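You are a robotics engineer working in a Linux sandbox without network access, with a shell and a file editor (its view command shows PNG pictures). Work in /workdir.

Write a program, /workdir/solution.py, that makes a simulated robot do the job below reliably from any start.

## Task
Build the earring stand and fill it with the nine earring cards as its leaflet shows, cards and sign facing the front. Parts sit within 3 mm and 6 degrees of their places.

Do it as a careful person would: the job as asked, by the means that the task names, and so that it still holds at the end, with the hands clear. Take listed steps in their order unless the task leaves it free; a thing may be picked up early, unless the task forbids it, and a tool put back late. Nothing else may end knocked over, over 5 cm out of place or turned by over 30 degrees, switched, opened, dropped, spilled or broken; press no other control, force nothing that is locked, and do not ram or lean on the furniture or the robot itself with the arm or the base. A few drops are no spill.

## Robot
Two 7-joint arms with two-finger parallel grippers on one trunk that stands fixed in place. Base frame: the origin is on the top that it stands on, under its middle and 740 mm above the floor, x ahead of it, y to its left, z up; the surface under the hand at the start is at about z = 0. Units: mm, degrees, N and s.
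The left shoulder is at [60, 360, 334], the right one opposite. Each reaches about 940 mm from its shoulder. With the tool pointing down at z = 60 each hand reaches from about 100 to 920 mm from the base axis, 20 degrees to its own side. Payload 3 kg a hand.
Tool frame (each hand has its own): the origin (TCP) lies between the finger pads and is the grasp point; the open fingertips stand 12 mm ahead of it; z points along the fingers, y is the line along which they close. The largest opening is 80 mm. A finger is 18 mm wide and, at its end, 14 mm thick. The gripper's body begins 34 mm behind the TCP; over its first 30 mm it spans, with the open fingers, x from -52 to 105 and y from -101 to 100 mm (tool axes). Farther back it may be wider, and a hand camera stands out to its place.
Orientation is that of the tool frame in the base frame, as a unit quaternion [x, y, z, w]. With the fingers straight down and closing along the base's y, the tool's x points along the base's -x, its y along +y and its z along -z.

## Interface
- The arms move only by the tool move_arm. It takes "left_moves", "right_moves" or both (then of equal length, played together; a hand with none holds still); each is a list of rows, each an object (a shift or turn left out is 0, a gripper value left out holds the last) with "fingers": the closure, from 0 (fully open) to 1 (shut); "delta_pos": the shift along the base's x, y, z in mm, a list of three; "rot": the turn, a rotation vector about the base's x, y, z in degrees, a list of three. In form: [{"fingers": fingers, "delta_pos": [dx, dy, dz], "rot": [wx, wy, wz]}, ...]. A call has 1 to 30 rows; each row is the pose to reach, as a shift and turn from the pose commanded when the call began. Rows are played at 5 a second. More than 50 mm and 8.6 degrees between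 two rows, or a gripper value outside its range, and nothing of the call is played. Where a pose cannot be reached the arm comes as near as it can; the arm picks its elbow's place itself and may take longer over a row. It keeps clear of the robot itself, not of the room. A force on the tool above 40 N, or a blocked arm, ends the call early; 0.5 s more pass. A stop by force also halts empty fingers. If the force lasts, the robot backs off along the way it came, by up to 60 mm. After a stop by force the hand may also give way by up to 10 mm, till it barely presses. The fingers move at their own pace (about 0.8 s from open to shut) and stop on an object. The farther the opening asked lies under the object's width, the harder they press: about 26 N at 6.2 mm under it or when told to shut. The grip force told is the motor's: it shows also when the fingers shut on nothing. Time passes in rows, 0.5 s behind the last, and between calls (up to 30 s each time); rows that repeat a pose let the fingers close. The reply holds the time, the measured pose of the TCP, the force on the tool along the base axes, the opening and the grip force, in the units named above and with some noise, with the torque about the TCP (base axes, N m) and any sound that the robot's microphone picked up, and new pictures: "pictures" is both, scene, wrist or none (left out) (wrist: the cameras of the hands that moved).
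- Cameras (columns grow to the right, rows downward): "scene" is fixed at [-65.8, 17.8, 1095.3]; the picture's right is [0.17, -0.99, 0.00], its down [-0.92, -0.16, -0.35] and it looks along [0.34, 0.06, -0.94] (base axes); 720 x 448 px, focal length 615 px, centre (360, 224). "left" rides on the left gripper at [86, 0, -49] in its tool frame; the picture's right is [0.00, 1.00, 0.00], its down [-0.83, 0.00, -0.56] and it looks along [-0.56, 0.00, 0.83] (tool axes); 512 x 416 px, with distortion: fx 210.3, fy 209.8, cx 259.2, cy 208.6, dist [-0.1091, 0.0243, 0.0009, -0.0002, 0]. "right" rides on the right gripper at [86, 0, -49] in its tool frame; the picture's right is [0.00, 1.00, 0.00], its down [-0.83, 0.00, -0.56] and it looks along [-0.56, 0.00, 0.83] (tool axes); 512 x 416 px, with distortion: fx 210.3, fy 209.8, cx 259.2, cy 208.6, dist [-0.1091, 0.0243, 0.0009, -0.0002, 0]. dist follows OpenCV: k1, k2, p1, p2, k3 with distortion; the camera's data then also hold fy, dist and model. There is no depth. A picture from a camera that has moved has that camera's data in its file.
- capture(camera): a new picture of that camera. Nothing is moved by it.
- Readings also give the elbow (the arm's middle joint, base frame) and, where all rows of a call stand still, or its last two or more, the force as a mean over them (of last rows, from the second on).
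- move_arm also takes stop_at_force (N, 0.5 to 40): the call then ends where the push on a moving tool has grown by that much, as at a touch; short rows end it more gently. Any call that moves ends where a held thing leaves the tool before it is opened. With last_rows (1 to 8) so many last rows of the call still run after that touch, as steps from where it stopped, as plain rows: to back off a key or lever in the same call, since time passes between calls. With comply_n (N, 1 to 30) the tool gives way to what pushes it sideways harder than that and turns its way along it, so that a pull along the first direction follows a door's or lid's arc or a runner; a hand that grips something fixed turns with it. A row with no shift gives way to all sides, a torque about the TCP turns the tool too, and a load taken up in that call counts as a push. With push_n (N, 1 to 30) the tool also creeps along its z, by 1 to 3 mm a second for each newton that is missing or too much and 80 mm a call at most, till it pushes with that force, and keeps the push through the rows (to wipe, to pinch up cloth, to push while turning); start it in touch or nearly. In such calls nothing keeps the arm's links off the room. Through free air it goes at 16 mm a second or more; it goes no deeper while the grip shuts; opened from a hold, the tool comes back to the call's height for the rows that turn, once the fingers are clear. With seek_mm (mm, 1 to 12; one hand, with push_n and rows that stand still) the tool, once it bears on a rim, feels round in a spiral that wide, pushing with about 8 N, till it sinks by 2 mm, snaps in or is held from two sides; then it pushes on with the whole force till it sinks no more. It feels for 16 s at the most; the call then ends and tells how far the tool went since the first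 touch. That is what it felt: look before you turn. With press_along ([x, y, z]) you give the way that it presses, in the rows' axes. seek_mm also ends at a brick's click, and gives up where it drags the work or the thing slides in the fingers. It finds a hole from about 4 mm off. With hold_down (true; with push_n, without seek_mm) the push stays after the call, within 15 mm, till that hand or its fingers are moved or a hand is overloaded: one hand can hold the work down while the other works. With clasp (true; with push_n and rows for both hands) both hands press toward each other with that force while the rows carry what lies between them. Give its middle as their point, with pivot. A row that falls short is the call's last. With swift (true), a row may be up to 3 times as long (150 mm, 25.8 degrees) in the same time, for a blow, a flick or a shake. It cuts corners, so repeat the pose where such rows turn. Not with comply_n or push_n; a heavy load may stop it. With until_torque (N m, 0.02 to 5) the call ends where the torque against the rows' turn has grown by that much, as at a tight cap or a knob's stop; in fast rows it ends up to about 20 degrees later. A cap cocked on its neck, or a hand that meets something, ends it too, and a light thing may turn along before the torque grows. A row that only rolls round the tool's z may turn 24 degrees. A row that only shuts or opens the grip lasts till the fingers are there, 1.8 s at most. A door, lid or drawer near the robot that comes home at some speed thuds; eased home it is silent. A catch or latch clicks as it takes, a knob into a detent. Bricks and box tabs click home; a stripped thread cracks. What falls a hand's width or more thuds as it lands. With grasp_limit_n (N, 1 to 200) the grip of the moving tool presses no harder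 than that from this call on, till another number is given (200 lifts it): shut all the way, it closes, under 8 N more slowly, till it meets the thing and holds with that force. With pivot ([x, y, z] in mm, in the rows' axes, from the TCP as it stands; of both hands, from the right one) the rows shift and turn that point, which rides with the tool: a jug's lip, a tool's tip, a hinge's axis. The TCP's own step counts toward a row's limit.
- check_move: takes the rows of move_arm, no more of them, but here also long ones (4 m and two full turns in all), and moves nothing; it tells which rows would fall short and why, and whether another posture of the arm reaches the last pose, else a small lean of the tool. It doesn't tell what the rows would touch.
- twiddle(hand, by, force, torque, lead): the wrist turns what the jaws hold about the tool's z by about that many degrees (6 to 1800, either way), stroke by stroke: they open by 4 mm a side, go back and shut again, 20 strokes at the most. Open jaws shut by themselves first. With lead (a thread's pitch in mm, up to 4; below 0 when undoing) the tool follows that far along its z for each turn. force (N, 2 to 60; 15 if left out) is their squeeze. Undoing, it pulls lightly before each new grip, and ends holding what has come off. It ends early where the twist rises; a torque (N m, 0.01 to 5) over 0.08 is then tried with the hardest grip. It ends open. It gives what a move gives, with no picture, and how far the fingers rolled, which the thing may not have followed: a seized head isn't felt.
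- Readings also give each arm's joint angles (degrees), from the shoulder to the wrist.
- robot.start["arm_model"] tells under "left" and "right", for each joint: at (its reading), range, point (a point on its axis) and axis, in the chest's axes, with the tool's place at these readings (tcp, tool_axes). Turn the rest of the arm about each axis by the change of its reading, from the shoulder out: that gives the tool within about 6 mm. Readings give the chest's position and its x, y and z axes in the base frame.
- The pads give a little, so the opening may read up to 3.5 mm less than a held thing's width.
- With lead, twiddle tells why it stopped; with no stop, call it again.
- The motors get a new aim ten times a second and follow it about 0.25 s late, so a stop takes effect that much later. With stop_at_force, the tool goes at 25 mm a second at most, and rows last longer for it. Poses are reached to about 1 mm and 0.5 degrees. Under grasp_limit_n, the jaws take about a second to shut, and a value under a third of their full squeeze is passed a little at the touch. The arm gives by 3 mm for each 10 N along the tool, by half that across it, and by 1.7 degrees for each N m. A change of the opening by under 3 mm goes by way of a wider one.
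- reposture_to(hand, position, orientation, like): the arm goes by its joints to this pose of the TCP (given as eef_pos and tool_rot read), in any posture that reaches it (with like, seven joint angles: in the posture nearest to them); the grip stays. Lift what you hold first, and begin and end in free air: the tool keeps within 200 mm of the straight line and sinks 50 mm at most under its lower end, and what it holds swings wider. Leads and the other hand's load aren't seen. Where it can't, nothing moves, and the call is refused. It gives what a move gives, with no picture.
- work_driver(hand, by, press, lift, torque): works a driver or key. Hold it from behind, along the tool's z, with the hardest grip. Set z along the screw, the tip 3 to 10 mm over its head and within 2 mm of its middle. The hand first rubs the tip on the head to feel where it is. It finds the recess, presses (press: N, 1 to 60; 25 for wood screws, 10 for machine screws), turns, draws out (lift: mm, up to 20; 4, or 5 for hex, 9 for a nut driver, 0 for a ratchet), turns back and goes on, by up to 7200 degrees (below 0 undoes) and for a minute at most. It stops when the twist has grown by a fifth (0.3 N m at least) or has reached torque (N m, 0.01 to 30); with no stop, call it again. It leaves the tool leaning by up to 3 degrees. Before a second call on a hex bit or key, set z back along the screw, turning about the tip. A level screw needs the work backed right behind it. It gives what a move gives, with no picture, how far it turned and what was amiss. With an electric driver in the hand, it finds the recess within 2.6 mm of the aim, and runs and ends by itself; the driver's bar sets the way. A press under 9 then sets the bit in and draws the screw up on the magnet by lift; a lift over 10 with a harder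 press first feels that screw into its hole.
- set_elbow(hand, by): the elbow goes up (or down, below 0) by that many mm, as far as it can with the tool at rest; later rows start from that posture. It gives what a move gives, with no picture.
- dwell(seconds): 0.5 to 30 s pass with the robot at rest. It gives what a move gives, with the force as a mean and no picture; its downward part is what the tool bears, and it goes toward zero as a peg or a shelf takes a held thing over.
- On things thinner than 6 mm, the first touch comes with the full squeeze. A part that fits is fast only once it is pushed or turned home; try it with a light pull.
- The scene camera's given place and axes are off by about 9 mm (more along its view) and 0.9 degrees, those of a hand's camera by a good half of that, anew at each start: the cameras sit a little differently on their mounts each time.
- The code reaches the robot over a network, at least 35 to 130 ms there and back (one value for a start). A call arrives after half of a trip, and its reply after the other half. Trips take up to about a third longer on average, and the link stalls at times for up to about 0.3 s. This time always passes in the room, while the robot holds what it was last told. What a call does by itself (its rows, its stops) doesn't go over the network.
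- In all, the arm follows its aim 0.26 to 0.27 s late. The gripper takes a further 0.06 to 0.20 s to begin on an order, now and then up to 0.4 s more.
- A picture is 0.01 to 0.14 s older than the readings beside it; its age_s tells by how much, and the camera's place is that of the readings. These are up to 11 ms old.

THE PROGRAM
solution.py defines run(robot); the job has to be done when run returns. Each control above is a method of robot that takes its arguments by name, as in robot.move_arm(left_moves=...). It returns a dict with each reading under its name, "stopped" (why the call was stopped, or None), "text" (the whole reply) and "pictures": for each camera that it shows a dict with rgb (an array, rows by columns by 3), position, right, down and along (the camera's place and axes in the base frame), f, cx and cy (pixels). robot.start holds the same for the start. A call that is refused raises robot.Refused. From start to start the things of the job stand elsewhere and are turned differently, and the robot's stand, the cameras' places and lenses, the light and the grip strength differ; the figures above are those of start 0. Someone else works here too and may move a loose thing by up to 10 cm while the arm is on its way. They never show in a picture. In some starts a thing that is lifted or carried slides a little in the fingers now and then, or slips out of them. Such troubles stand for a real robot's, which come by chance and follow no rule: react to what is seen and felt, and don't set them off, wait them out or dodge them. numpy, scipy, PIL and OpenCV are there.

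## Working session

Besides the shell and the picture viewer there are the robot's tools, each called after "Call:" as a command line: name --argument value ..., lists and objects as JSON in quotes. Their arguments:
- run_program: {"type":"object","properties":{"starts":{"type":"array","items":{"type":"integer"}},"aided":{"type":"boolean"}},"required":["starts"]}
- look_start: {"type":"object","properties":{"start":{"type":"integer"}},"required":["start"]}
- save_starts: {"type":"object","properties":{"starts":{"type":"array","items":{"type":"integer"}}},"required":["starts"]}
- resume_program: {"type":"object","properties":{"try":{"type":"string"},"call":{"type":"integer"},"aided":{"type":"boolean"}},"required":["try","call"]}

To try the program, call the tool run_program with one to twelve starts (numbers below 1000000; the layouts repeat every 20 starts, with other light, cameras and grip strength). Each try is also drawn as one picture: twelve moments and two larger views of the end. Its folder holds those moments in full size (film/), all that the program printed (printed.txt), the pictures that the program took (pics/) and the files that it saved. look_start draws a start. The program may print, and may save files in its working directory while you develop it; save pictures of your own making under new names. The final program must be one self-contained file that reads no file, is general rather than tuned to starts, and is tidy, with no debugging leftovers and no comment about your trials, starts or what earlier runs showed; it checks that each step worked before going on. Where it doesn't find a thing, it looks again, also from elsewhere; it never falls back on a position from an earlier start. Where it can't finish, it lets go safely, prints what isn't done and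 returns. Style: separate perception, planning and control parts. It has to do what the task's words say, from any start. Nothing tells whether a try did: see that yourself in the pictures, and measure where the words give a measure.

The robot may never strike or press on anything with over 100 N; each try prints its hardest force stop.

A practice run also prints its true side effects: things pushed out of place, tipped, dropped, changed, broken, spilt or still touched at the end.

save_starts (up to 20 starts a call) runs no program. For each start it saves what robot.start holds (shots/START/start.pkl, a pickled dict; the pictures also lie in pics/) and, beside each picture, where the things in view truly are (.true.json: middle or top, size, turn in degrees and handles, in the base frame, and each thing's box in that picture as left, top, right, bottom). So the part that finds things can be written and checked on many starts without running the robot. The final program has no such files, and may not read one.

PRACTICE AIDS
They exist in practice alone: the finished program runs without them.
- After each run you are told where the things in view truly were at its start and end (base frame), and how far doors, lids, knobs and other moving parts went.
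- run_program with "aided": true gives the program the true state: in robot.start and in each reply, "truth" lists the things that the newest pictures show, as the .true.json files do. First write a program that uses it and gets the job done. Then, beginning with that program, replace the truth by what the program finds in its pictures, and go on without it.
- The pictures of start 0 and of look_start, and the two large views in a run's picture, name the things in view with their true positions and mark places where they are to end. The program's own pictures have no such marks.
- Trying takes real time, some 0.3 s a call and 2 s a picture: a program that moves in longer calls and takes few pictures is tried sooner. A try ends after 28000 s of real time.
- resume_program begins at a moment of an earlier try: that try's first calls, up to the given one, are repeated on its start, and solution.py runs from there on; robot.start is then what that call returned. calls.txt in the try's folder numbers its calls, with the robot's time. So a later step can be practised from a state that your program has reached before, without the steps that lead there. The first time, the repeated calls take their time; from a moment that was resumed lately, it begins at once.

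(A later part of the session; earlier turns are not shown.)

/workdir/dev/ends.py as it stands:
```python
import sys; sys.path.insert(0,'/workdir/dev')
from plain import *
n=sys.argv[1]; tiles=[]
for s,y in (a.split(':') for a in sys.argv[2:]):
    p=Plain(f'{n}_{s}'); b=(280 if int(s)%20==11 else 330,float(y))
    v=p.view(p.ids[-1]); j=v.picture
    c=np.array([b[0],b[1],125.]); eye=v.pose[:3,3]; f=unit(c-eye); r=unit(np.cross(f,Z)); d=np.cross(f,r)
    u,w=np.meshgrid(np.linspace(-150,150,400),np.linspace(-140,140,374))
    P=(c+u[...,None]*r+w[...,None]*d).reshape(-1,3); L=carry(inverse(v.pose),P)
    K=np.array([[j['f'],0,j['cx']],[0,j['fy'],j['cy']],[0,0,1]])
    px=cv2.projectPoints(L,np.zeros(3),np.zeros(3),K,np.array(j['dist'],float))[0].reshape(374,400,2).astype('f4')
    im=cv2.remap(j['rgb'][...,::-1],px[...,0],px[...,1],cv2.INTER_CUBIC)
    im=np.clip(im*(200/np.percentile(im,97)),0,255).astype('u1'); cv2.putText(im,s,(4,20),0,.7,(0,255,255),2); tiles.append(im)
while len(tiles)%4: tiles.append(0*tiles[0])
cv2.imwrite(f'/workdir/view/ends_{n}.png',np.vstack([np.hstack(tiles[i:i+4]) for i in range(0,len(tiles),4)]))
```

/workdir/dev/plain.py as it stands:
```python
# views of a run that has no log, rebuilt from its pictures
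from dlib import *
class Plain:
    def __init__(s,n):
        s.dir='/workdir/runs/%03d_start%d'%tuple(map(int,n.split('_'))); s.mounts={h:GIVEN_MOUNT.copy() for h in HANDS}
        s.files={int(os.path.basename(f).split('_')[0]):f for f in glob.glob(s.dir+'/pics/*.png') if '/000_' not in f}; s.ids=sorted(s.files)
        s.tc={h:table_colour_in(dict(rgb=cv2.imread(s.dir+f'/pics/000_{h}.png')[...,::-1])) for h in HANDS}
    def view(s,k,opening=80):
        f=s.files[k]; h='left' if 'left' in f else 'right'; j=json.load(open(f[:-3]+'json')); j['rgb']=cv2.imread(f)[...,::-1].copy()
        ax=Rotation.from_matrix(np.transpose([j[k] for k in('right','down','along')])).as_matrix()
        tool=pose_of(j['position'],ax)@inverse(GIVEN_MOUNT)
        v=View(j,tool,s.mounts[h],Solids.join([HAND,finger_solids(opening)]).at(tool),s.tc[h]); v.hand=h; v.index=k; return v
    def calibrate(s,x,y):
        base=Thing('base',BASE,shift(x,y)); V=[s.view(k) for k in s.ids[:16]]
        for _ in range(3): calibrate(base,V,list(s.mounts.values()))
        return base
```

Call:
run_program --starts '[230,234,235,236,237,238,239,240,241,242,243,244]'

```text
start 230: the program ran to its end; ended at 1661 s after 981 calls; force stops 0; side effects: none; picture: runs/059_start230/film.png
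truly, at the start (base frame, mm): stepped cheek middle [422.0, -197.0, 66.0], turned -92.0 degrees; sign post middle [522.0, -201.0, 112.0], turned -92.0 degrees; stepped cheek middle [420.0, -240.0, 66.0], turned -92.0 degrees; sign post middle [520.0, -244.0, 112.0], turned -92.0 degrees; slotted rail middle [414.0, -305.0, 10.0], turned -2.0 degrees; slotted rail middle [356.0, -350.0, 10.0], turned 3.0 degrees; slotted rail middle [320.0, -436.0, 10.0], turned -6.0 degrees; earring sign middle [474.0, 196.0, 18.0], turned -98.0 degrees; pink drop earring card middle [285.0, 240.0, 38.0], turned -75.0 degrees; daisy earring card middle [269.0, 297.0, 38.0], turned -75.0 degrees; pink drop earring card middle [328.0, 252.0, 38.0], turned -75.0 degrees; daisy earring card middle [313.0, 309.0, 38.0], turned -75.0 degrees; yellow hoop earring card middle [301.0, 183.0, 38.0], turned -75.0 degrees; daisy earring card middle [356.0, 321.0, 38.0], turned -75.0 degrees; yellow hoop earring card middle [344.0, 195.0, 38.0], turned -75.0 degrees; pink drop earring card middle [372.0, 264.0, 38.0], turned -75.0 degrees
truly, at the end (base frame, mm): stepped cheek middle [322.0, 77.0, 66.0], turned -90.0 degrees; sign post middle [400.0, 40.0, 112.0], turned -90.0 degrees; stepped cheek middle [322.0, -117.0, 66.0], turned -90.0 degrees; sign post middle [400.0, -80.0, 112.0], turned -90.0 degrees; slotted rail middle [274.0, -20.0, 55.0], turned 90.0 degrees; slotted rail middle [321.0, -20.0, 89.0], turned 90.0 degrees; slotted rail middle [368.0, -20.0, 123.0], turned 90.0 degrees; earring sign middle [401.0, -19.0, 216.0], turned -90.0 degrees; pink drop earring card middle [270.0, -79.0, 87.0], turned -90.0 degrees; daisy earring card middle [317.0, 39.0, 121.0], turned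 -90.0 degrees; pink drop earring card middle [270.0, 38.0, 87.0], turned -90.0 degrees; daisy earring card middle [270.0, -20.0, 87.0], turned -90.0 degrees; yellow hoop earring card middle [317.0, -20.0, 121.0], turned -90.0 degrees; daisy earring card middle [317.0, -80.0, 121.0], turned -90.0 degrees; yellow hoop earring card middle [364.0, 38.0, 155.0], turned -90.0 degrees; pink drop earring card middle [364.0, -19.0, 155.0], turned -90.0 degrees
middle rail: the rail slipped out of the fingers
middle rail: the rail slipped out of the fingers
The stand is built and filled.

start 234: the program ran to its end; ended at 1871 s after 1109 calls; force stops 0; side effects: none; picture: runs/059_start234/film.png
truly, at the start (base frame, mm): stepped cheek middle [203.0, 172.0, 66.0], turned -96.0 degrees; sign post middle [303.0, 162.0, 112.0], turned -96.0 degrees; stepped cheek middle [198.0, 128.0, 66.0], turned -96.0 degrees; sign post middle [298.0, 118.0, 112.0], turned -96.0 degrees; slotted rail middle [354.0, 70.0, 10.0], turned 0.0 degrees; slotted rail middle [336.0, -8.0, 10.0], turned -9.0 degrees; slotted rail middle [243.0, -116.0, 10.0], turned 1.0 degrees; earring sign middle [403.0, 629.0, 18.0], turned -96.0 degrees; pink drop earring card middle [230.0, 559.0, 38.0], turned -81.0 degrees; daisy earring card middle [221.0, 617.0, 38.0], turned -81.0 degrees; pink drop earring card middle [275.0, 565.0, 38.0], turned -81.0 degrees; daisy earring card middle [266.0, 624.0, 38.0], turned -81.0 degrees; yellow hoop earring card middle [239.0, 500.0, 38.0], turned -81.0 degrees; daisy earring card middle [310.0, 631.0, 38.0], turned -81.0 degrees; yellow hoop earring card middle [284.0, 507.0, 38.0], turned -81.0 degrees; pink drop earring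 card middle [319.0, 572.0, 38.0], turned -81.0 degrees
truly, at the end (base frame, mm): stepped cheek middle [322.0, 233.0, 66.0], turned -90.0 degrees; sign post middle [400.0, 270.0, 112.0], turned -60.0 degrees; stepped cheek middle [322.0, 427.0, 66.0], turned -90.0 degrees; sign post middle [400.0, 390.0, 112.0], turned -60.0 degrees; slotted rail middle [322.0, 330.0, 89.0], turned -90.0 degrees; slotted rail middle [275.0, 330.0, 55.0], turned 90.0 degrees; slotted rail middle [369.0, 330.0, 123.0], turned 90.0 degrees; earring sign middle [400.0, 331.0, 216.0], turned -90.0 degrees; pink drop earring card middle [270.0, 388.0, 87.0], turned -90.0 degrees; daisy earring card middle [317.0, 388.0, 121.0], turned -90.0 degrees; pink drop earring card middle [365.0, 330.0, 155.0], turned -90.0 degrees; daisy earring card middle [270.0, 329.0, 87.0], turned -90.0 degrees; yellow hoop earring card middle [365.0, 390.0, 155.0], turned -90.0 degrees; daisy earring card middle [317.0, 270.0, 121.0], turned -90.0 degrees; yellow hoop earring card middle [317.0, 330.0, 121.0], turned -90.0 degrees; pink drop earring card middle [270.0, 271.0, 87.0], turned -90.0 degrees
The stand is built and filled.

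start 235: the program ran to its end; ended at 2230 s after 1337 calls; force stops 0; side effects: none; picture: runs/059_start235/film.png
truly, at the start (base frame, mm): stepped cheek middle [213.0, 137.0, 66.0], turned -102.0 degrees; sign post middle [310.0, 115.0, 112.0], turned -102.0 degrees; stepped cheek middle [203.0, 94.0, 66.0], turned -102.0 degrees; sign post middle [301.0, 72.0, 112.0], turned -102.0 degrees; slotted rail middle [351.0, 7.0, 10.0], turned 2.0 degrees; slotted rail middle [546.0, 127.0, 10.0], turned 101.0 degrees; slotted rail middle [384.0, -98.0, 10.0], turned 172.0 degrees; earring sign middle [425.0, 542.0, 18.0], turned 59.0 degrees; pink drop earring card middle [228.0, 598.0, 38.0], turned -82.0 degrees; daisy earring card middle [219.0, 657.0, 38.0], turned -82.0 degrees; pink drop earring card middle [272.0, 605.0, 38.0], turned -82.0 degrees; daisy earring card middle [264.0, 663.0, 38.0], turned -82.0 degrees; yellow hoop earring card middle [236.0, 540.0, 38.0], turned -82.0 degrees; daisy earring card middle [308.0, 670.0, 38.0], turned -82.0 degrees; yellow hoop earring card middle [281.0, 547.0, 38.0], turned -82.0 degrees; pink drop earring card middle [317.0, 611.0, 38.0], turned -82.0 degrees
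truly, at the end (base frame, mm): stepped cheek middle [322.0, 233.0, 66.0], turned -90.0 degrees; sign post middle [400.0, 390.0, 112.0], turned -60.0 degrees; stepped cheek middle [321.0, 427.0, 66.0], turned -90.0 degrees; sign post middle [400.0, 270.0, 112.0], turned 8.0 degrees; slotted rail middle [369.0, 330.0, 123.0], turned -90.0 degrees; slotted rail middle [321.0, 330.0, 89.0], turned -90.0 degrees; slotted rail middle [274.0, 330.0, 55.0], turned -90.0 degrees; earring sign middle [400.0, 330.0, 216.0], turned -90.0 degrees; pink drop earring card middle [270.0, 388.0, 87.0], turned -90.0 degrees; daisy earring card middle [317.0, 389.0, 121.0], turned -90.0 degrees; pink drop earring card middle [270.0, 271.0, 87.0], turned -90.0 degrees; daisy earring card middle [270.0, 330.0, 87.0], turned -90.0 degrees; yellow hoop earring card middle [317.0, 331.0, 121.0], turned -90.0 degrees; daisy earring card middle [317.0, 271.0, 121.0], turned -90.0 degrees; yellow hoop earring card middle [364.0, 388.0, 155.0], turned -90.0 degrees; pink drop earring card middle [364.0, 329.0, 155.0], turned -90.0 degrees
middle card on the bottom rail: the daisy card slipped out of the fingers
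The stand is built and filled.

start 236: the program ran to its end; ended at 1709 s after 1005 calls; force stops 0; side effects: none; picture: runs/059_start236/film.png
truly, at the start (base frame, mm): stepped cheek middle [319.0, -128.0, 66.0], turned -96.0 degrees; sign post middle [418.0, -138.0, 112.0], turned -96.0 degrees; stepped cheek middle [314.0, -172.0, 66.0], turned -96.0 degrees; sign post middle [414.0, -182.0, 112.0], turned -96.0 degrees; slotted rail middle [316.0, -253.0, 10.0], turned -177.0 degrees; slotted rail middle [409.0, -300.0, 10.0], turned -3.0 degrees; slotted rail middle [381.0, -367.0, 10.0], turned -13.0 degrees; earring sign middle [428.0, 306.0, 18.0], turned 104.0 degrees; pink drop earring card middle [250.0, 325.0, 38.0], turned -99.0 degrees; daisy earring card middle [259.0, 383.0, 38.0], turned -99.0 degrees; pink drop earring card middle [294.0, 318.0, 38.0], turned -99.0 degrees; daisy earring card middle [304.0, 376.0, 38.0], turned -99.0 degrees; yellow hoop earring card middle [240.0, 267.0, 38.0], turned -99.0 degrees; daisy earring card middle [348.0, 369.0, 38.0], turned -99.0 degrees; yellow hoop earring card middle [285.0, 260.0, 38.0], turned -99.0 degrees; pink drop earring card middle [339.0, 311.0, 38.0], turned -99.0 degrees
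truly, at the end (base frame, mm): stepped cheek middle [322.0, -67.0, 66.0], turned -90.0 degrees; sign post middle [400.0, 90.0, 112.0], turned -90.0 degrees; stepped cheek middle [322.0, 127.0, 66.0], turned -90.0 degrees; sign post middle [400.0, -30.0, 112.0], turned -90.0 degrees; slotted rail middle [369.0, 29.0, 123.0], turned -90.0 degrees; slotted rail middle [321.0, 30.0, 89.0], turned 90.0 degrees; slotted rail middle [274.0, 30.0, 55.0], turned 90.0 degrees; earring sign middle [401.0, 30.0, 216.0], turned -90.0 degrees; pink drop earring card middle [364.0, 29.0, 155.0], turned -90.0 degrees; daisy earring card middle [317.0, 89.0, 121.0], turned -90.0 degrees; pink drop earring card middle [270.0, 90.0, 87.0], turned -90.0 degrees; daisy earring card middle [317.0, -29.0, 121.0], turned -90.0 degrees; yellow hoop earring card middle [364.0, 89.0, 155.0], turned -90.0 degrees; daisy earring card middle [270.0, 31.0, 87.0], turned -90.0 degrees; yellow hoop earring card middle [364.0, -29.0, 155.0], turned -90.0 degrees; pink drop earring card middle [270.0, -28.0, 87.0], turned -90.0 degrees
The stand is built and filled.

start 237: the program ran to its end; ended at 1622 s after 965 calls; force stops 0; side effects: none; picture: runs/059_start237/film.png
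truly, at the start (base frame, mm): stepped cheek middle [348.0, -144.0, 66.0], turned -79.0 degrees; sign post middle [446.0, -124.0, 112.0], turned -79.0 degrees; stepped cheek middle [357.0, -187.0, 66.0], turned -79.0 degrees; sign post middle [455.0, -167.0, 112.0], turned -79.0 degrees; slotted rail middle [355.0, -247.0, 10.0], turned 0.0 degrees; slotted rail middle [355.0, -296.0, 10.0], turned 0.0 degrees; slotted rail middle [359.0, -385.0, 10.0], turned -163.0 degrees; earring sign middle [441.0, 305.0, 18.0], turned -90.0 degrees; pink drop earring card middle [237.0, 328.0, 38.0], turned -112.0 degrees; daisy earring card middle [260.0, 383.0, 38.0], turned -112.0 degrees; pink drop earring card middle [279.0, 311.0, 38.0], turned -112.0 degrees; daisy earring card middle [301.0, 366.0, 38.0], turned -112.0 degrees; yellow hoop earring card middle [215.0, 273.0, 38.0], turned -112.0 degrees; daisy earring card middle [343.0, 348.0, 38.0], turned -112.0 degrees; yellow hoop earring card middle [257.0, 256.0, 38.0], turned -112.0 degrees; pink drop earring card middle [321.0, 294.0, 38.0], turned -112.0 degrees
truly, at the end (base frame, mm): stepped cheek middle [322.0, -67.0, 66.0], turned -90.0 degrees; sign post middle [400.0, 90.0, 112.0], turned -60.0 degrees; stepped cheek middle [322.0, 127.0, 66.0], turned -90.0 degrees; sign post middle [400.0, -30.0, 112.0], turned -90.0 degrees; slotted rail middle [322.0, 30.0, 89.0], turned -90.0 degrees; slotted rail middle [274.0, 30.0, 55.0], turned -90.0 degrees; slotted rail middle [368.0, 30.0, 123.0], turned -90.0 degrees; earring sign middle [400.0, 31.0, 216.0], turned -90.0 degrees; pink drop earring card middle [270.0, 88.0, 87.0], turned -90.0 degrees; daisy earring card middle [317.0, 89.0, 121.0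], turned -90.0 degrees; pink drop earring card middle [364.0, 30.0, 155.0], turned -90.0 degrees; daisy earring card middle [270.0, 29.0, 87.0], turned -90.0 degrees; yellow hoop earring card middle [364.0, 89.0, 155.0], turned -90.0 degrees; daisy earring card middle [317.0, -29.0, 121.0], turned -90.0 degrees; yellow hoop earring card middle [364.0, -29.0, 155.0], turned -90.0 degrees; pink drop earring card middle [270.0, -29.0, 87.0], turned -90.0 degrees
The stand is built and filled.

start 238: the program ran to its end; ended at 1700 s after 1016 calls; force stops 0; side effects: none; picture: runs/059_start238/film.png
truly, at the start (base frame, mm): stepped cheek middle [234.0, -182.0, 66.0], turned -87.0 degrees; sign post middle [334.0, -177.0, 112.0], turned -87.0 degrees; stepped cheek middle [236.0, -226.0, 66.0], turned -87.0 degrees; sign post middle [336.0, -221.0, 112.0], turned -87.0 degrees; slotted rail middle [394.0, -286.0, 10.0], turned -6.0 degrees; slotted rail middle [364.0, -344.0, 10.0], turned 4.0 degrees; slotted rail middle [348.0, -434.0, 10.0], turned -6.0 degrees; earring sign middle [445.0, 191.0, 18.0], turned -95.0 degrees; pink drop earring card middle [197.0, 245.0, 38.0], turned -75.0 degrees; daisy earring card middle [182.0, 302.0, 38.0], turned -75.0 degrees; pink drop earring card middle [240.0, 257.0, 38.0], turned -75.0 degrees; daisy earring card middle [225.0, 314.0, 38.0], turned -75.0 degrees; yellow hoop earring card middle [212.0, 188.0, 38.0], turned -75.0 degrees; daisy earring card middle [268.0, 325.0, 38.0], turned -75.0 degrees; yellow hoop earring card middle [256.0, 200.0, 38.0], turned -75.0 degrees; pink drop earring card middle [284.0, 268.0, 38.0], turned -75.0 degrees
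truly, at the end (base frame, mm): stepped cheek middle [322.0, -117.0, 66.0], turned -90.0 degrees; sign post middle [400.0, -80.0, 112.0], turned -90.0 degrees; stepped cheek middle [322.0, 77.0, 66.0], turned -90.0 degrees; sign post middle [400.0, 40.0, 112.0], turned -60.0 degrees; slotted rail middle [369.0, -20.0, 123.0], turned 90.0 degrees; slotted rail middle [275.0, -20.0, 55.0], turned 90.0 degrees; slotted rail middle [322.0, -20.0, 89.0], turned 90.0 degrees; earring sign middle [401.0, -20.0, 216.0], turned -90.0 degrees; pink drop earring card middle [364.0, -19.0, 155.0], turned -90.0 degrees; daisy earring card middle [270.0, -20.0, 87.0], turned -90.0 degrees; pink drop earring card middle [270.0, 39.0, 87.0], turned -90.0 degrees; daisy earring card middle [317.0, -79.0, 121.0], turned -90.0 degrees; yellow hoop earring card middle [364.0, 39.0, 155.0], turned -90.0 degrees; daisy earring card middle [317.0, 39.0, 121.0], turned -90.0 degrees; yellow hoop earring card middle [364.0, -78.0, 155.0], turned -90.0 degrees; pink drop earring card middle [270.0, -79.0, 87.0], turned -90.0 degrees
The stand is built and filled.

start 239: the program ran to its end; ended at 1508 s after 913 calls; force stops 0; side effects: none; picture: runs/059_start239/film.png
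truly, at the start (base frame, mm): stepped cheek middle [365.0, -232.0, 66.0], turned -98.0 degrees; sign post middle [464.0, -246.0, 112.0], turned -98.0 degrees; stepped cheek middle [359.0, -276.0, 66.0], turned -98.0 degrees; sign post middle [458.0, -290.0, 112.0], turned -98.0 degrees; slotted rail middle [358.0, -348.0, 10.0], turned 5.0 degrees; slotted rail middle [191.0, -474.0, 10.0], turned -177.0 degrees; slotted rail middle [535.0, -400.0, 10.0], turned 1.0 degrees; earring sign middle [382.0, 246.0, 18.0], turned -96.0 degrees; pink drop earring card middle [182.0, 211.0, 38.0], turned -121.0 degrees; daisy earring card middle [212.0, 261.0, 38.0], turned -121.0 degrees; pink drop earring card middle [221.0, 187.0, 38.0], turned -121.0 degrees; daisy earring card middle [251.0, 238.0, 38.0], turned -121.0 degrees; yellow hoop earring card middle [152.0, 160.0, 38.0], turned -121.0 degrees; daisy earring card middle [290.0, 215.0, 38.0], turned -121.0 degrees; yellow hoop earring card middle [190.0, 137.0, 38.0], turned -121.0 degrees; pink drop earring card middle [259.0, 164.0, 38.0], turned -121.0 degrees
truly, at the end (base frame, mm): stepped cheek middle [322.0, 27.0, 66.0], turned -90.0 degrees; sign post middle [400.0, -10.0, 112.0], turned -120.0 degrees; stepped cheek middle [322.0, -167.0, 66.0], turned -90.0 degrees; sign post middle [400.0, -130.0, 112.0], turned -60.0 degrees; slotted rail middle [369.0, -70.0, 123.0], turned 90.0 degrees; slotted rail middle [274.0, -69.0, 55.0], turned -90.0 degrees; slotted rail middle [321.0, -70.0, 89.0], turned 90.0 degrees; earring sign middle [400.0, -71.0, 216.0], turned -90.0 degrees; pink drop earring card middle [364.0, -70.0, 155.0], turned -90.0 degrees; daisy earring card middle [317.0, -129.0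, 121.0], turned -90.0 degrees; pink drop earring card middle [270.0, -128.0, 87.0], turned -90.0 degrees; daisy earring card middle [317.0, -12.0, 121.0], turned -90.0 degrees; yellow hoop earring card middle [364.0, -128.0, 155.0], turned -90.0 degrees; daisy earring card middle [270.0, -69.0, 87.0], turned -90.0 degrees; yellow hoop earring card middle [317.0, -70.0, 121.0], turned -90.0 degrees; pink drop earring card middle [270.0, -10.0, 87.0], turned -90.0 degrees
The stand is built and filled.

start 240: the program ran to its end; ended at 1530 s after 897 calls; force stops 0; side effects: none; picture: runs/059_start240/film.png
truly, at the start (base frame, mm): stepped cheek middle [282.0, -97.0, 66.0], turned -85.0 degrees; sign post middle [381.0, -88.0, 112.0], turned -85.0 degrees; stepped cheek middle [285.0, -141.0, 66.0], turned -85.0 degrees; sign post middle [385.0, -132.0, 112.0], turned -85.0 degrees; slotted rail middle [346.0, -209.0, 10.0], turned -1.0 degrees; slotted rail middle [391.0, -254.0, 10.0], turned 2.0 degrees; slotted rail middle [287.0, -339.0, 10.0], turned 11.0 degrees; earring sign middle [428.0, 361.0, 18.0], turned -107.0 degrees; pink drop earring card middle [235.0, 308.0, 38.0], turned -87.0 degrees; daisy earring card middle [231.0, 367.0, 38.0], turned -87.0 degrees; pink drop earring card middle [280.0, 311.0, 38.0], turned -87.0 degrees; daisy earring card middle [276.0, 370.0, 38.0], turned -87.0 degrees; yellow hoop earring card middle [238.0, 249.0, 38.0], turned -87.0 degrees; daisy earring card middle [321.0, 372.0, 38.0], turned -87.0 degrees; yellow hoop earring card middle [283.0, 252.0, 38.0], turned -87.0 degrees; pink drop earring card middle [324.0, 313.0, 38.0], turned -87.0 degrees
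truly, at the end (base frame, mm): stepped cheek middle [322.0, -17.0, 66.0], turned -90.0 degrees; sign post middle [400.0, 140.0, 112.0], turned -59.0 degrees; stepped cheek middle [322.0, 177.0, 66.0], turned -90.0 degrees; sign post middle [400.0, 20.0, 112.0], turned -59.0 degrees; slotted rail middle [368.0, 80.0, 123.0], turned 90.0 degrees; slotted rail middle [322.0, 80.0, 89.0], turned 90.0 degrees; slotted rail middle [274.0, 80.0, 55.0], turned -90.0 degrees; earring sign middle [401.0, 81.0, 216.0], turned -90.0 degrees; pink drop earring card middle [364.0, 80.0, 155.0], turned -90.0 degrees; daisy earring card middle [317.0, 138.0, 121.0], turned -90.0 degrees; pink drop earring card middle [270.0, 21.0, 87.0], turned -90.0 degrees; daisy earring card middle [317.0, 21.0, 121.0], turned -90.0 degrees; yellow hoop earring card middle [364.0, 139.0, 155.0], turned -90.0 degrees; daisy earring card middle [270.0, 80.0, 87.0], turned -90.0 degrees; yellow hoop earring card middle [364.0, 22.0, 155.0], turned -90.0 degrees; pink drop earring card middle [270.0, 139.0, 87.0], turned -90.0 degrees
The stand is built and filled.

start 241: the program ran to its end; ended at 1483 s after 925 calls; force stops 0; side effects: none; picture: runs/059_start241/film.png
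truly, at the start (base frame, mm): stepped cheek middle [324.0, -238.0, 66.0], turned -100.0 degrees; sign post middle [422.0, -255.0, 112.0], turned -100.0 degrees; stepped cheek middle [316.0, -281.0, 66.0], turned -100.0 degrees; sign post middle [415.0, -298.0, 112.0], turned -100.0 degrees; slotted rail middle [381.0, -353.0, 10.0], turned 2.0 degrees; slotted rail middle [375.0, -408.0, 10.0], turned -9.0 degrees; slotted rail middle [319.0, -500.0, 10.0], turned -6.0 degrees; earring sign middle [420.0, 164.0, 18.0], turned 113.0 degrees; pink drop earring card middle [220.0, 181.0, 38.0], turned -92.0 degrees; daisy earring card middle [222.0, 240.0, 38.0], turned -92.0 degrees; pink drop earring card middle [265.0, 179.0, 38.0], turned -92.0 degrees; daisy earring card middle [267.0, 238.0, 38.0], turned -92.0 degrees; yellow hoop earring card middle [218.0, 122.0, 38.0], turned -92.0 degrees; daisy earring card middle [312.0, 237.0, 38.0], turned -92.0 degrees; yellow hoop earring card middle [263.0, 121.0, 38.0], turned -92.0 degrees; pink drop earring card middle [310.0, 178.0, 38.0], turned -92.0 degrees
truly, at the end (base frame, mm): stepped cheek middle [322.0, -167.0, 66.0], turned -90.0 degrees; sign post middle [400.0, -130.0, 112.0], turned -90.0 degrees; stepped cheek middle [322.0, 27.0, 66.0], turned -90.0 degrees; sign post middle [400.0, -10.0, 112.0], turned -60.0 degrees; slotted rail middle [368.0, -70.0, 123.0], turned -90.0 degrees; slotted rail middle [274.0, -70.0, 55.0], turned 90.0 degrees; slotted rail middle [321.0, -70.0, 89.0], turned 90.0 degrees; earring sign middle [400.0, -71.0, 216.0], turned -90.0 degrees; pink drop earring card middle [270.0, -11.0, 87.0], turned -90.0 degrees; daisy earring card middle [317.0, -11.0, 121.0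], turned -90.0 degrees; pink drop earring card middle [270.0, -129.0, 87.0], turned -90.0 degrees; daisy earring card middle [270.0, -70.0, 87.0], turned -90.0 degrees; yellow hoop earring card middle [317.0, -70.0, 121.0], turned -90.0 degrees; daisy earring card middle [317.0, -129.0, 121.0], turned -90.0 degrees; yellow hoop earring card middle [364.0, -12.0, 155.0], turned -90.0 degrees; pink drop earring card middle [364.0, -70.0, 155.0], turned -90.0 degrees
The stand is built and filled.

start 242: the program ran to its end; ended at 1870 s after 1061 calls; force stops 0; side effects: none; picture: runs/059_start242/film.png
truly, at the start (base frame, mm): stepped cheek middle [219.0, 250.0, 66.0], turned -86.0 degrees; sign post middle [319.0, 256.0, 112.0], turned -86.0 degrees; stepped cheek middle [222.0, 206.0, 66.0], turned -86.0 degrees; sign post middle [322.0, 212.0, 112.0], turned -86.0 degrees; slotted rail middle [370.0, 156.0, 10.0], turned 0.0 degrees; slotted rail middle [607.0, 181.0, 10.0], turned -20.0 degrees; slotted rail middle [317.0, 16.0, 10.0], turned -13.0 degrees; earring sign middle [381.0, 717.0, 18.0], turned -98.0 degrees; pink drop earring card middle [179.0, 690.0, 38.0], turned -76.0 degrees; daisy earring card middle [165.0, 747.0, 38.0], turned -76.0 degrees; pink drop earring card middle [223.0, 701.0, 38.0], turned -76.0 degrees; daisy earring card middle [209.0, 758.0, 38.0], turned -76.0 degrees; yellow hoop earring card middle [194.0, 633.0, 38.0], turned -76.0 degrees; daisy earring card middle [253.0, 769.0, 38.0], turned -76.0 degrees; yellow hoop earring card middle [237.0, 643.0, 38.0], turned -76.0 degrees; pink drop earring card middle [267.0, 711.0, 38.0], turned -76.0 degrees
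truly, at the end (base frame, mm): stepped cheek middle [321.0, 333.0, 66.0], turned -90.0 degrees; sign post middle [400.0, 370.0, 112.0], turned -60.0 degrees; stepped cheek middle [321.0, 527.0, 66.0], turned -90.0 degrees; sign post middle [400.0, 490.0, 112.0], turned -30.0 degrees; slotted rail middle [368.0, 430.0, 123.0], turned -90.0 degrees; slotted rail middle [321.0, 430.0, 89.0], turned 90.0 degrees; slotted rail middle [274.0, 430.0, 55.0], turned -90.0 degrees; earring sign middle [401.0, 431.0, 216.0], turned -90.0 degrees; pink drop earring card middle [270.0, 489.0, 87.0], turned -90.0 degrees; daisy earring card middle [270.0, 430.0, 87.0], turned -90.0 degrees; pink drop earring card middle [363.0, 430.0, 155.0], turned -90.0 degrees; daisy earring card middle [316.0, 371.0, 121.0], turned -90.0 degrees; yellow hoop earring card middle [363.0, 371.0, 155.0], turned -90.0 degrees; daisy earring card middle [316.0, 489.0, 121.0], turned -90.0 degrees; yellow hoop earring card middle [316.0, 430.0, 121.0], turned -90.0 degrees; pink drop earring card middle [270.0, 371.0, 87.0], turned -90.0 degrees
The stand is built and filled.

start 243: the program ran to its end; ended at 1609 s after 953 calls; force stops 0; side effects: none; picture: runs/059_start243/film.png
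truly, at the start (base frame, mm): stepped cheek middle [325.0, -94.0, 66.0], turned -86.0 degrees; sign post middle [425.0, -88.0, 112.0], turned -86.0 degrees; stepped cheek middle [328.0, -138.0, 66.0], turned -86.0 degrees; sign post middle [428.0, -132.0, 112.0], turned -86.0 degrees; slotted rail middle [316.0, -250.0, 10.0], turned 0.0 degrees; slotted rail middle [312.0, -334.0, 10.0], turned -17.0 degrees; earring sign middle [448.0, 297.0, 18.0], turned -102.0 degrees; pink drop earring card middle [251.0, 337.0, 38.0], turned -102.0 degrees; daisy earring card middle [263.0, 394.0, 38.0], turned -102.0 degrees; pink drop earring card middle [295.0, 328.0, 38.0], turned -102.0 degrees; daisy earring card middle [307.0, 385.0, 38.0], turned -102.0 degrees; yellow hoop earring card middle [239.0, 279.0, 38.0], turned -102.0 degrees; daisy earring card middle [351.0, 376.0, 38.0], turned -102.0 degrees; yellow hoop earring card middle [283.0, 270.0, 38.0], turned -102.0 degrees; pink drop earring card middle [339.0, 319.0, 38.0], turned -102.0 degrees; yellow hoop earring card middle [327.0, 261.0, 38.0], turned -102.0 degrees
truly, at the end (base frame, mm): stepped cheek middle [322.0, 177.0, 66.0], turned -90.0 degrees; sign post middle [400.0, 20.0, 112.0], turned -90.0 degrees; stepped cheek middle [322.0, -17.0, 66.0], turned -90.0 degrees; sign post middle [400.0, 140.0, 112.0], turned -59.0 degrees; slotted rail middle [368.0, 80.0, 123.0], turned 90.0 degrees; slotted rail middle [274.0, 80.0, 55.0], turned 90.0 degrees; slotted rail middle [322.0, 80.0, 89.0], turned 90.0 degrees; earring sign middle [400.0, 81.0, 216.0], turned -90.0 degrees; pink drop earring card middle [270.0, 138.0, 87.0], turned -90.0 degrees; daisy earring card middle [317.0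, 138.0, 121.0], turned -90.0 degrees; pink drop earring card middle [364.0, 80.0, 155.0], turned -90.0 degrees; daisy earring card middle [270.0, 79.0, 87.0], turned -90.0 degrees; yellow hoop earring card middle [364.0, 21.0, 155.0], turned -90.0 degrees; daisy earring card middle [317.0, 20.0, 121.0], turned -90.0 degrees; yellow hoop earring card middle [364.0, 139.0, 155.0], turned -90.0 degrees; pink drop earring card middle [270.0, 21.0, 87.0], turned -90.0 degrees
The stand is built and filled.

start 244: the program ran to its end; ended at 1674 s after 1049 calls; force stops 0; side effects: none; picture: runs/059_start244/film.png
truly, at the start (base frame, mm): stepped cheek middle [361.0, -244.0, 66.0], turned -96.0 degrees; sign post middle [460.0, -254.0, 112.0], turned -96.0 degrees; stepped cheek middle [356.0, -288.0, 66.0], turned -96.0 degrees; sign post middle [456.0, -298.0, 112.0], turned -96.0 degrees; slotted rail middle [363.0, -353.0, 10.0], turned 4.0 degrees; slotted rail middle [355.0, -396.0, 10.0], turned 0.0 degrees; slotted rail middle [269.0, -477.0, 10.0], turned 9.0 degrees; earring sign middle [418.0, 157.0, 18.0], turned -83.0 degrees; pink drop earring card middle [181.0, 209.0, 38.0], turned -113.0 degrees; daisy earring card middle [204.0, 264.0, 38.0], turned -113.0 degrees; pink drop earring card middle [222.0, 192.0, 38.0], turned -113.0 degrees; daisy earring card middle [245.0, 246.0, 38.0], turned -113.0 degrees; yellow hoop earring card middle [158.0, 155.0, 38.0], turned -113.0 degrees; daisy earring card middle [287.0, 228.0, 38.0], turned -113.0 degrees; yellow hoop earring card middle [199.0, 138.0, 38.0], turned -113.0 degrees; pink drop earring card middle [264.0, 174.0, 38.0], turned -113.0 degrees
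truly, at the end (base frame, mm): stepped cheek middle [322.0, -167.0, 66.0], turned -90.0 degrees; sign post middle [400.0, -10.0, 112.0], turned -120.0 degrees; stepped cheek middle [322.0, 27.0, 66.0], turned -90.0 degrees; sign post middle [400.0, -130.0, 112.0], turned -90.0 degrees; slotted rail middle [321.0, -70.0, 89.0], turned 90.0 degrees; slotted rail middle [274.0, -69.0, 55.0], turned 90.0 degrees; slotted rail middle [368.0, -70.0, 123.0], turned 90.0 degrees; earring sign middle [400.0, -70.0, 216.0], turned -90.0 degrees; pink drop earring card middle [364.0, -69.0, 155.0], turned -90.0 degrees; daisy earring card middle [317.0, -11.0, 121.0], turned -90.0 degrees; pink drop earring card middle [270.0, -10.0, 87.0], turned -90.0 degrees; daisy earring card middle [317.0, -129.0, 121.0], turned -90.0 degrees; yellow hoop earring card middle [364.0, -10.0, 155.0], turned -90.0 degrees; daisy earring card middle [270.0, -69.0, 87.0], turned -90.0 degrees; yellow hoop earring card middle [317.0, -70.0, 121.0], turned -90.0 degrees; pink drop earring card middle [270.0, -128.0, 87.0], turned -90.0 degrees
The stand is built and filled.
```

```bash
cd /workdir && cmp solution.py dev/final_059.py && echo same && wc solution.py && dev/py dev/ends.py 59 230:-20 234:330 235:330 236:30 237:30 238:-20 239:-70 240:80 241:-70 242:430 243:80 244:-70
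```

```text
same
  2585  16010 133183 solution.py
```

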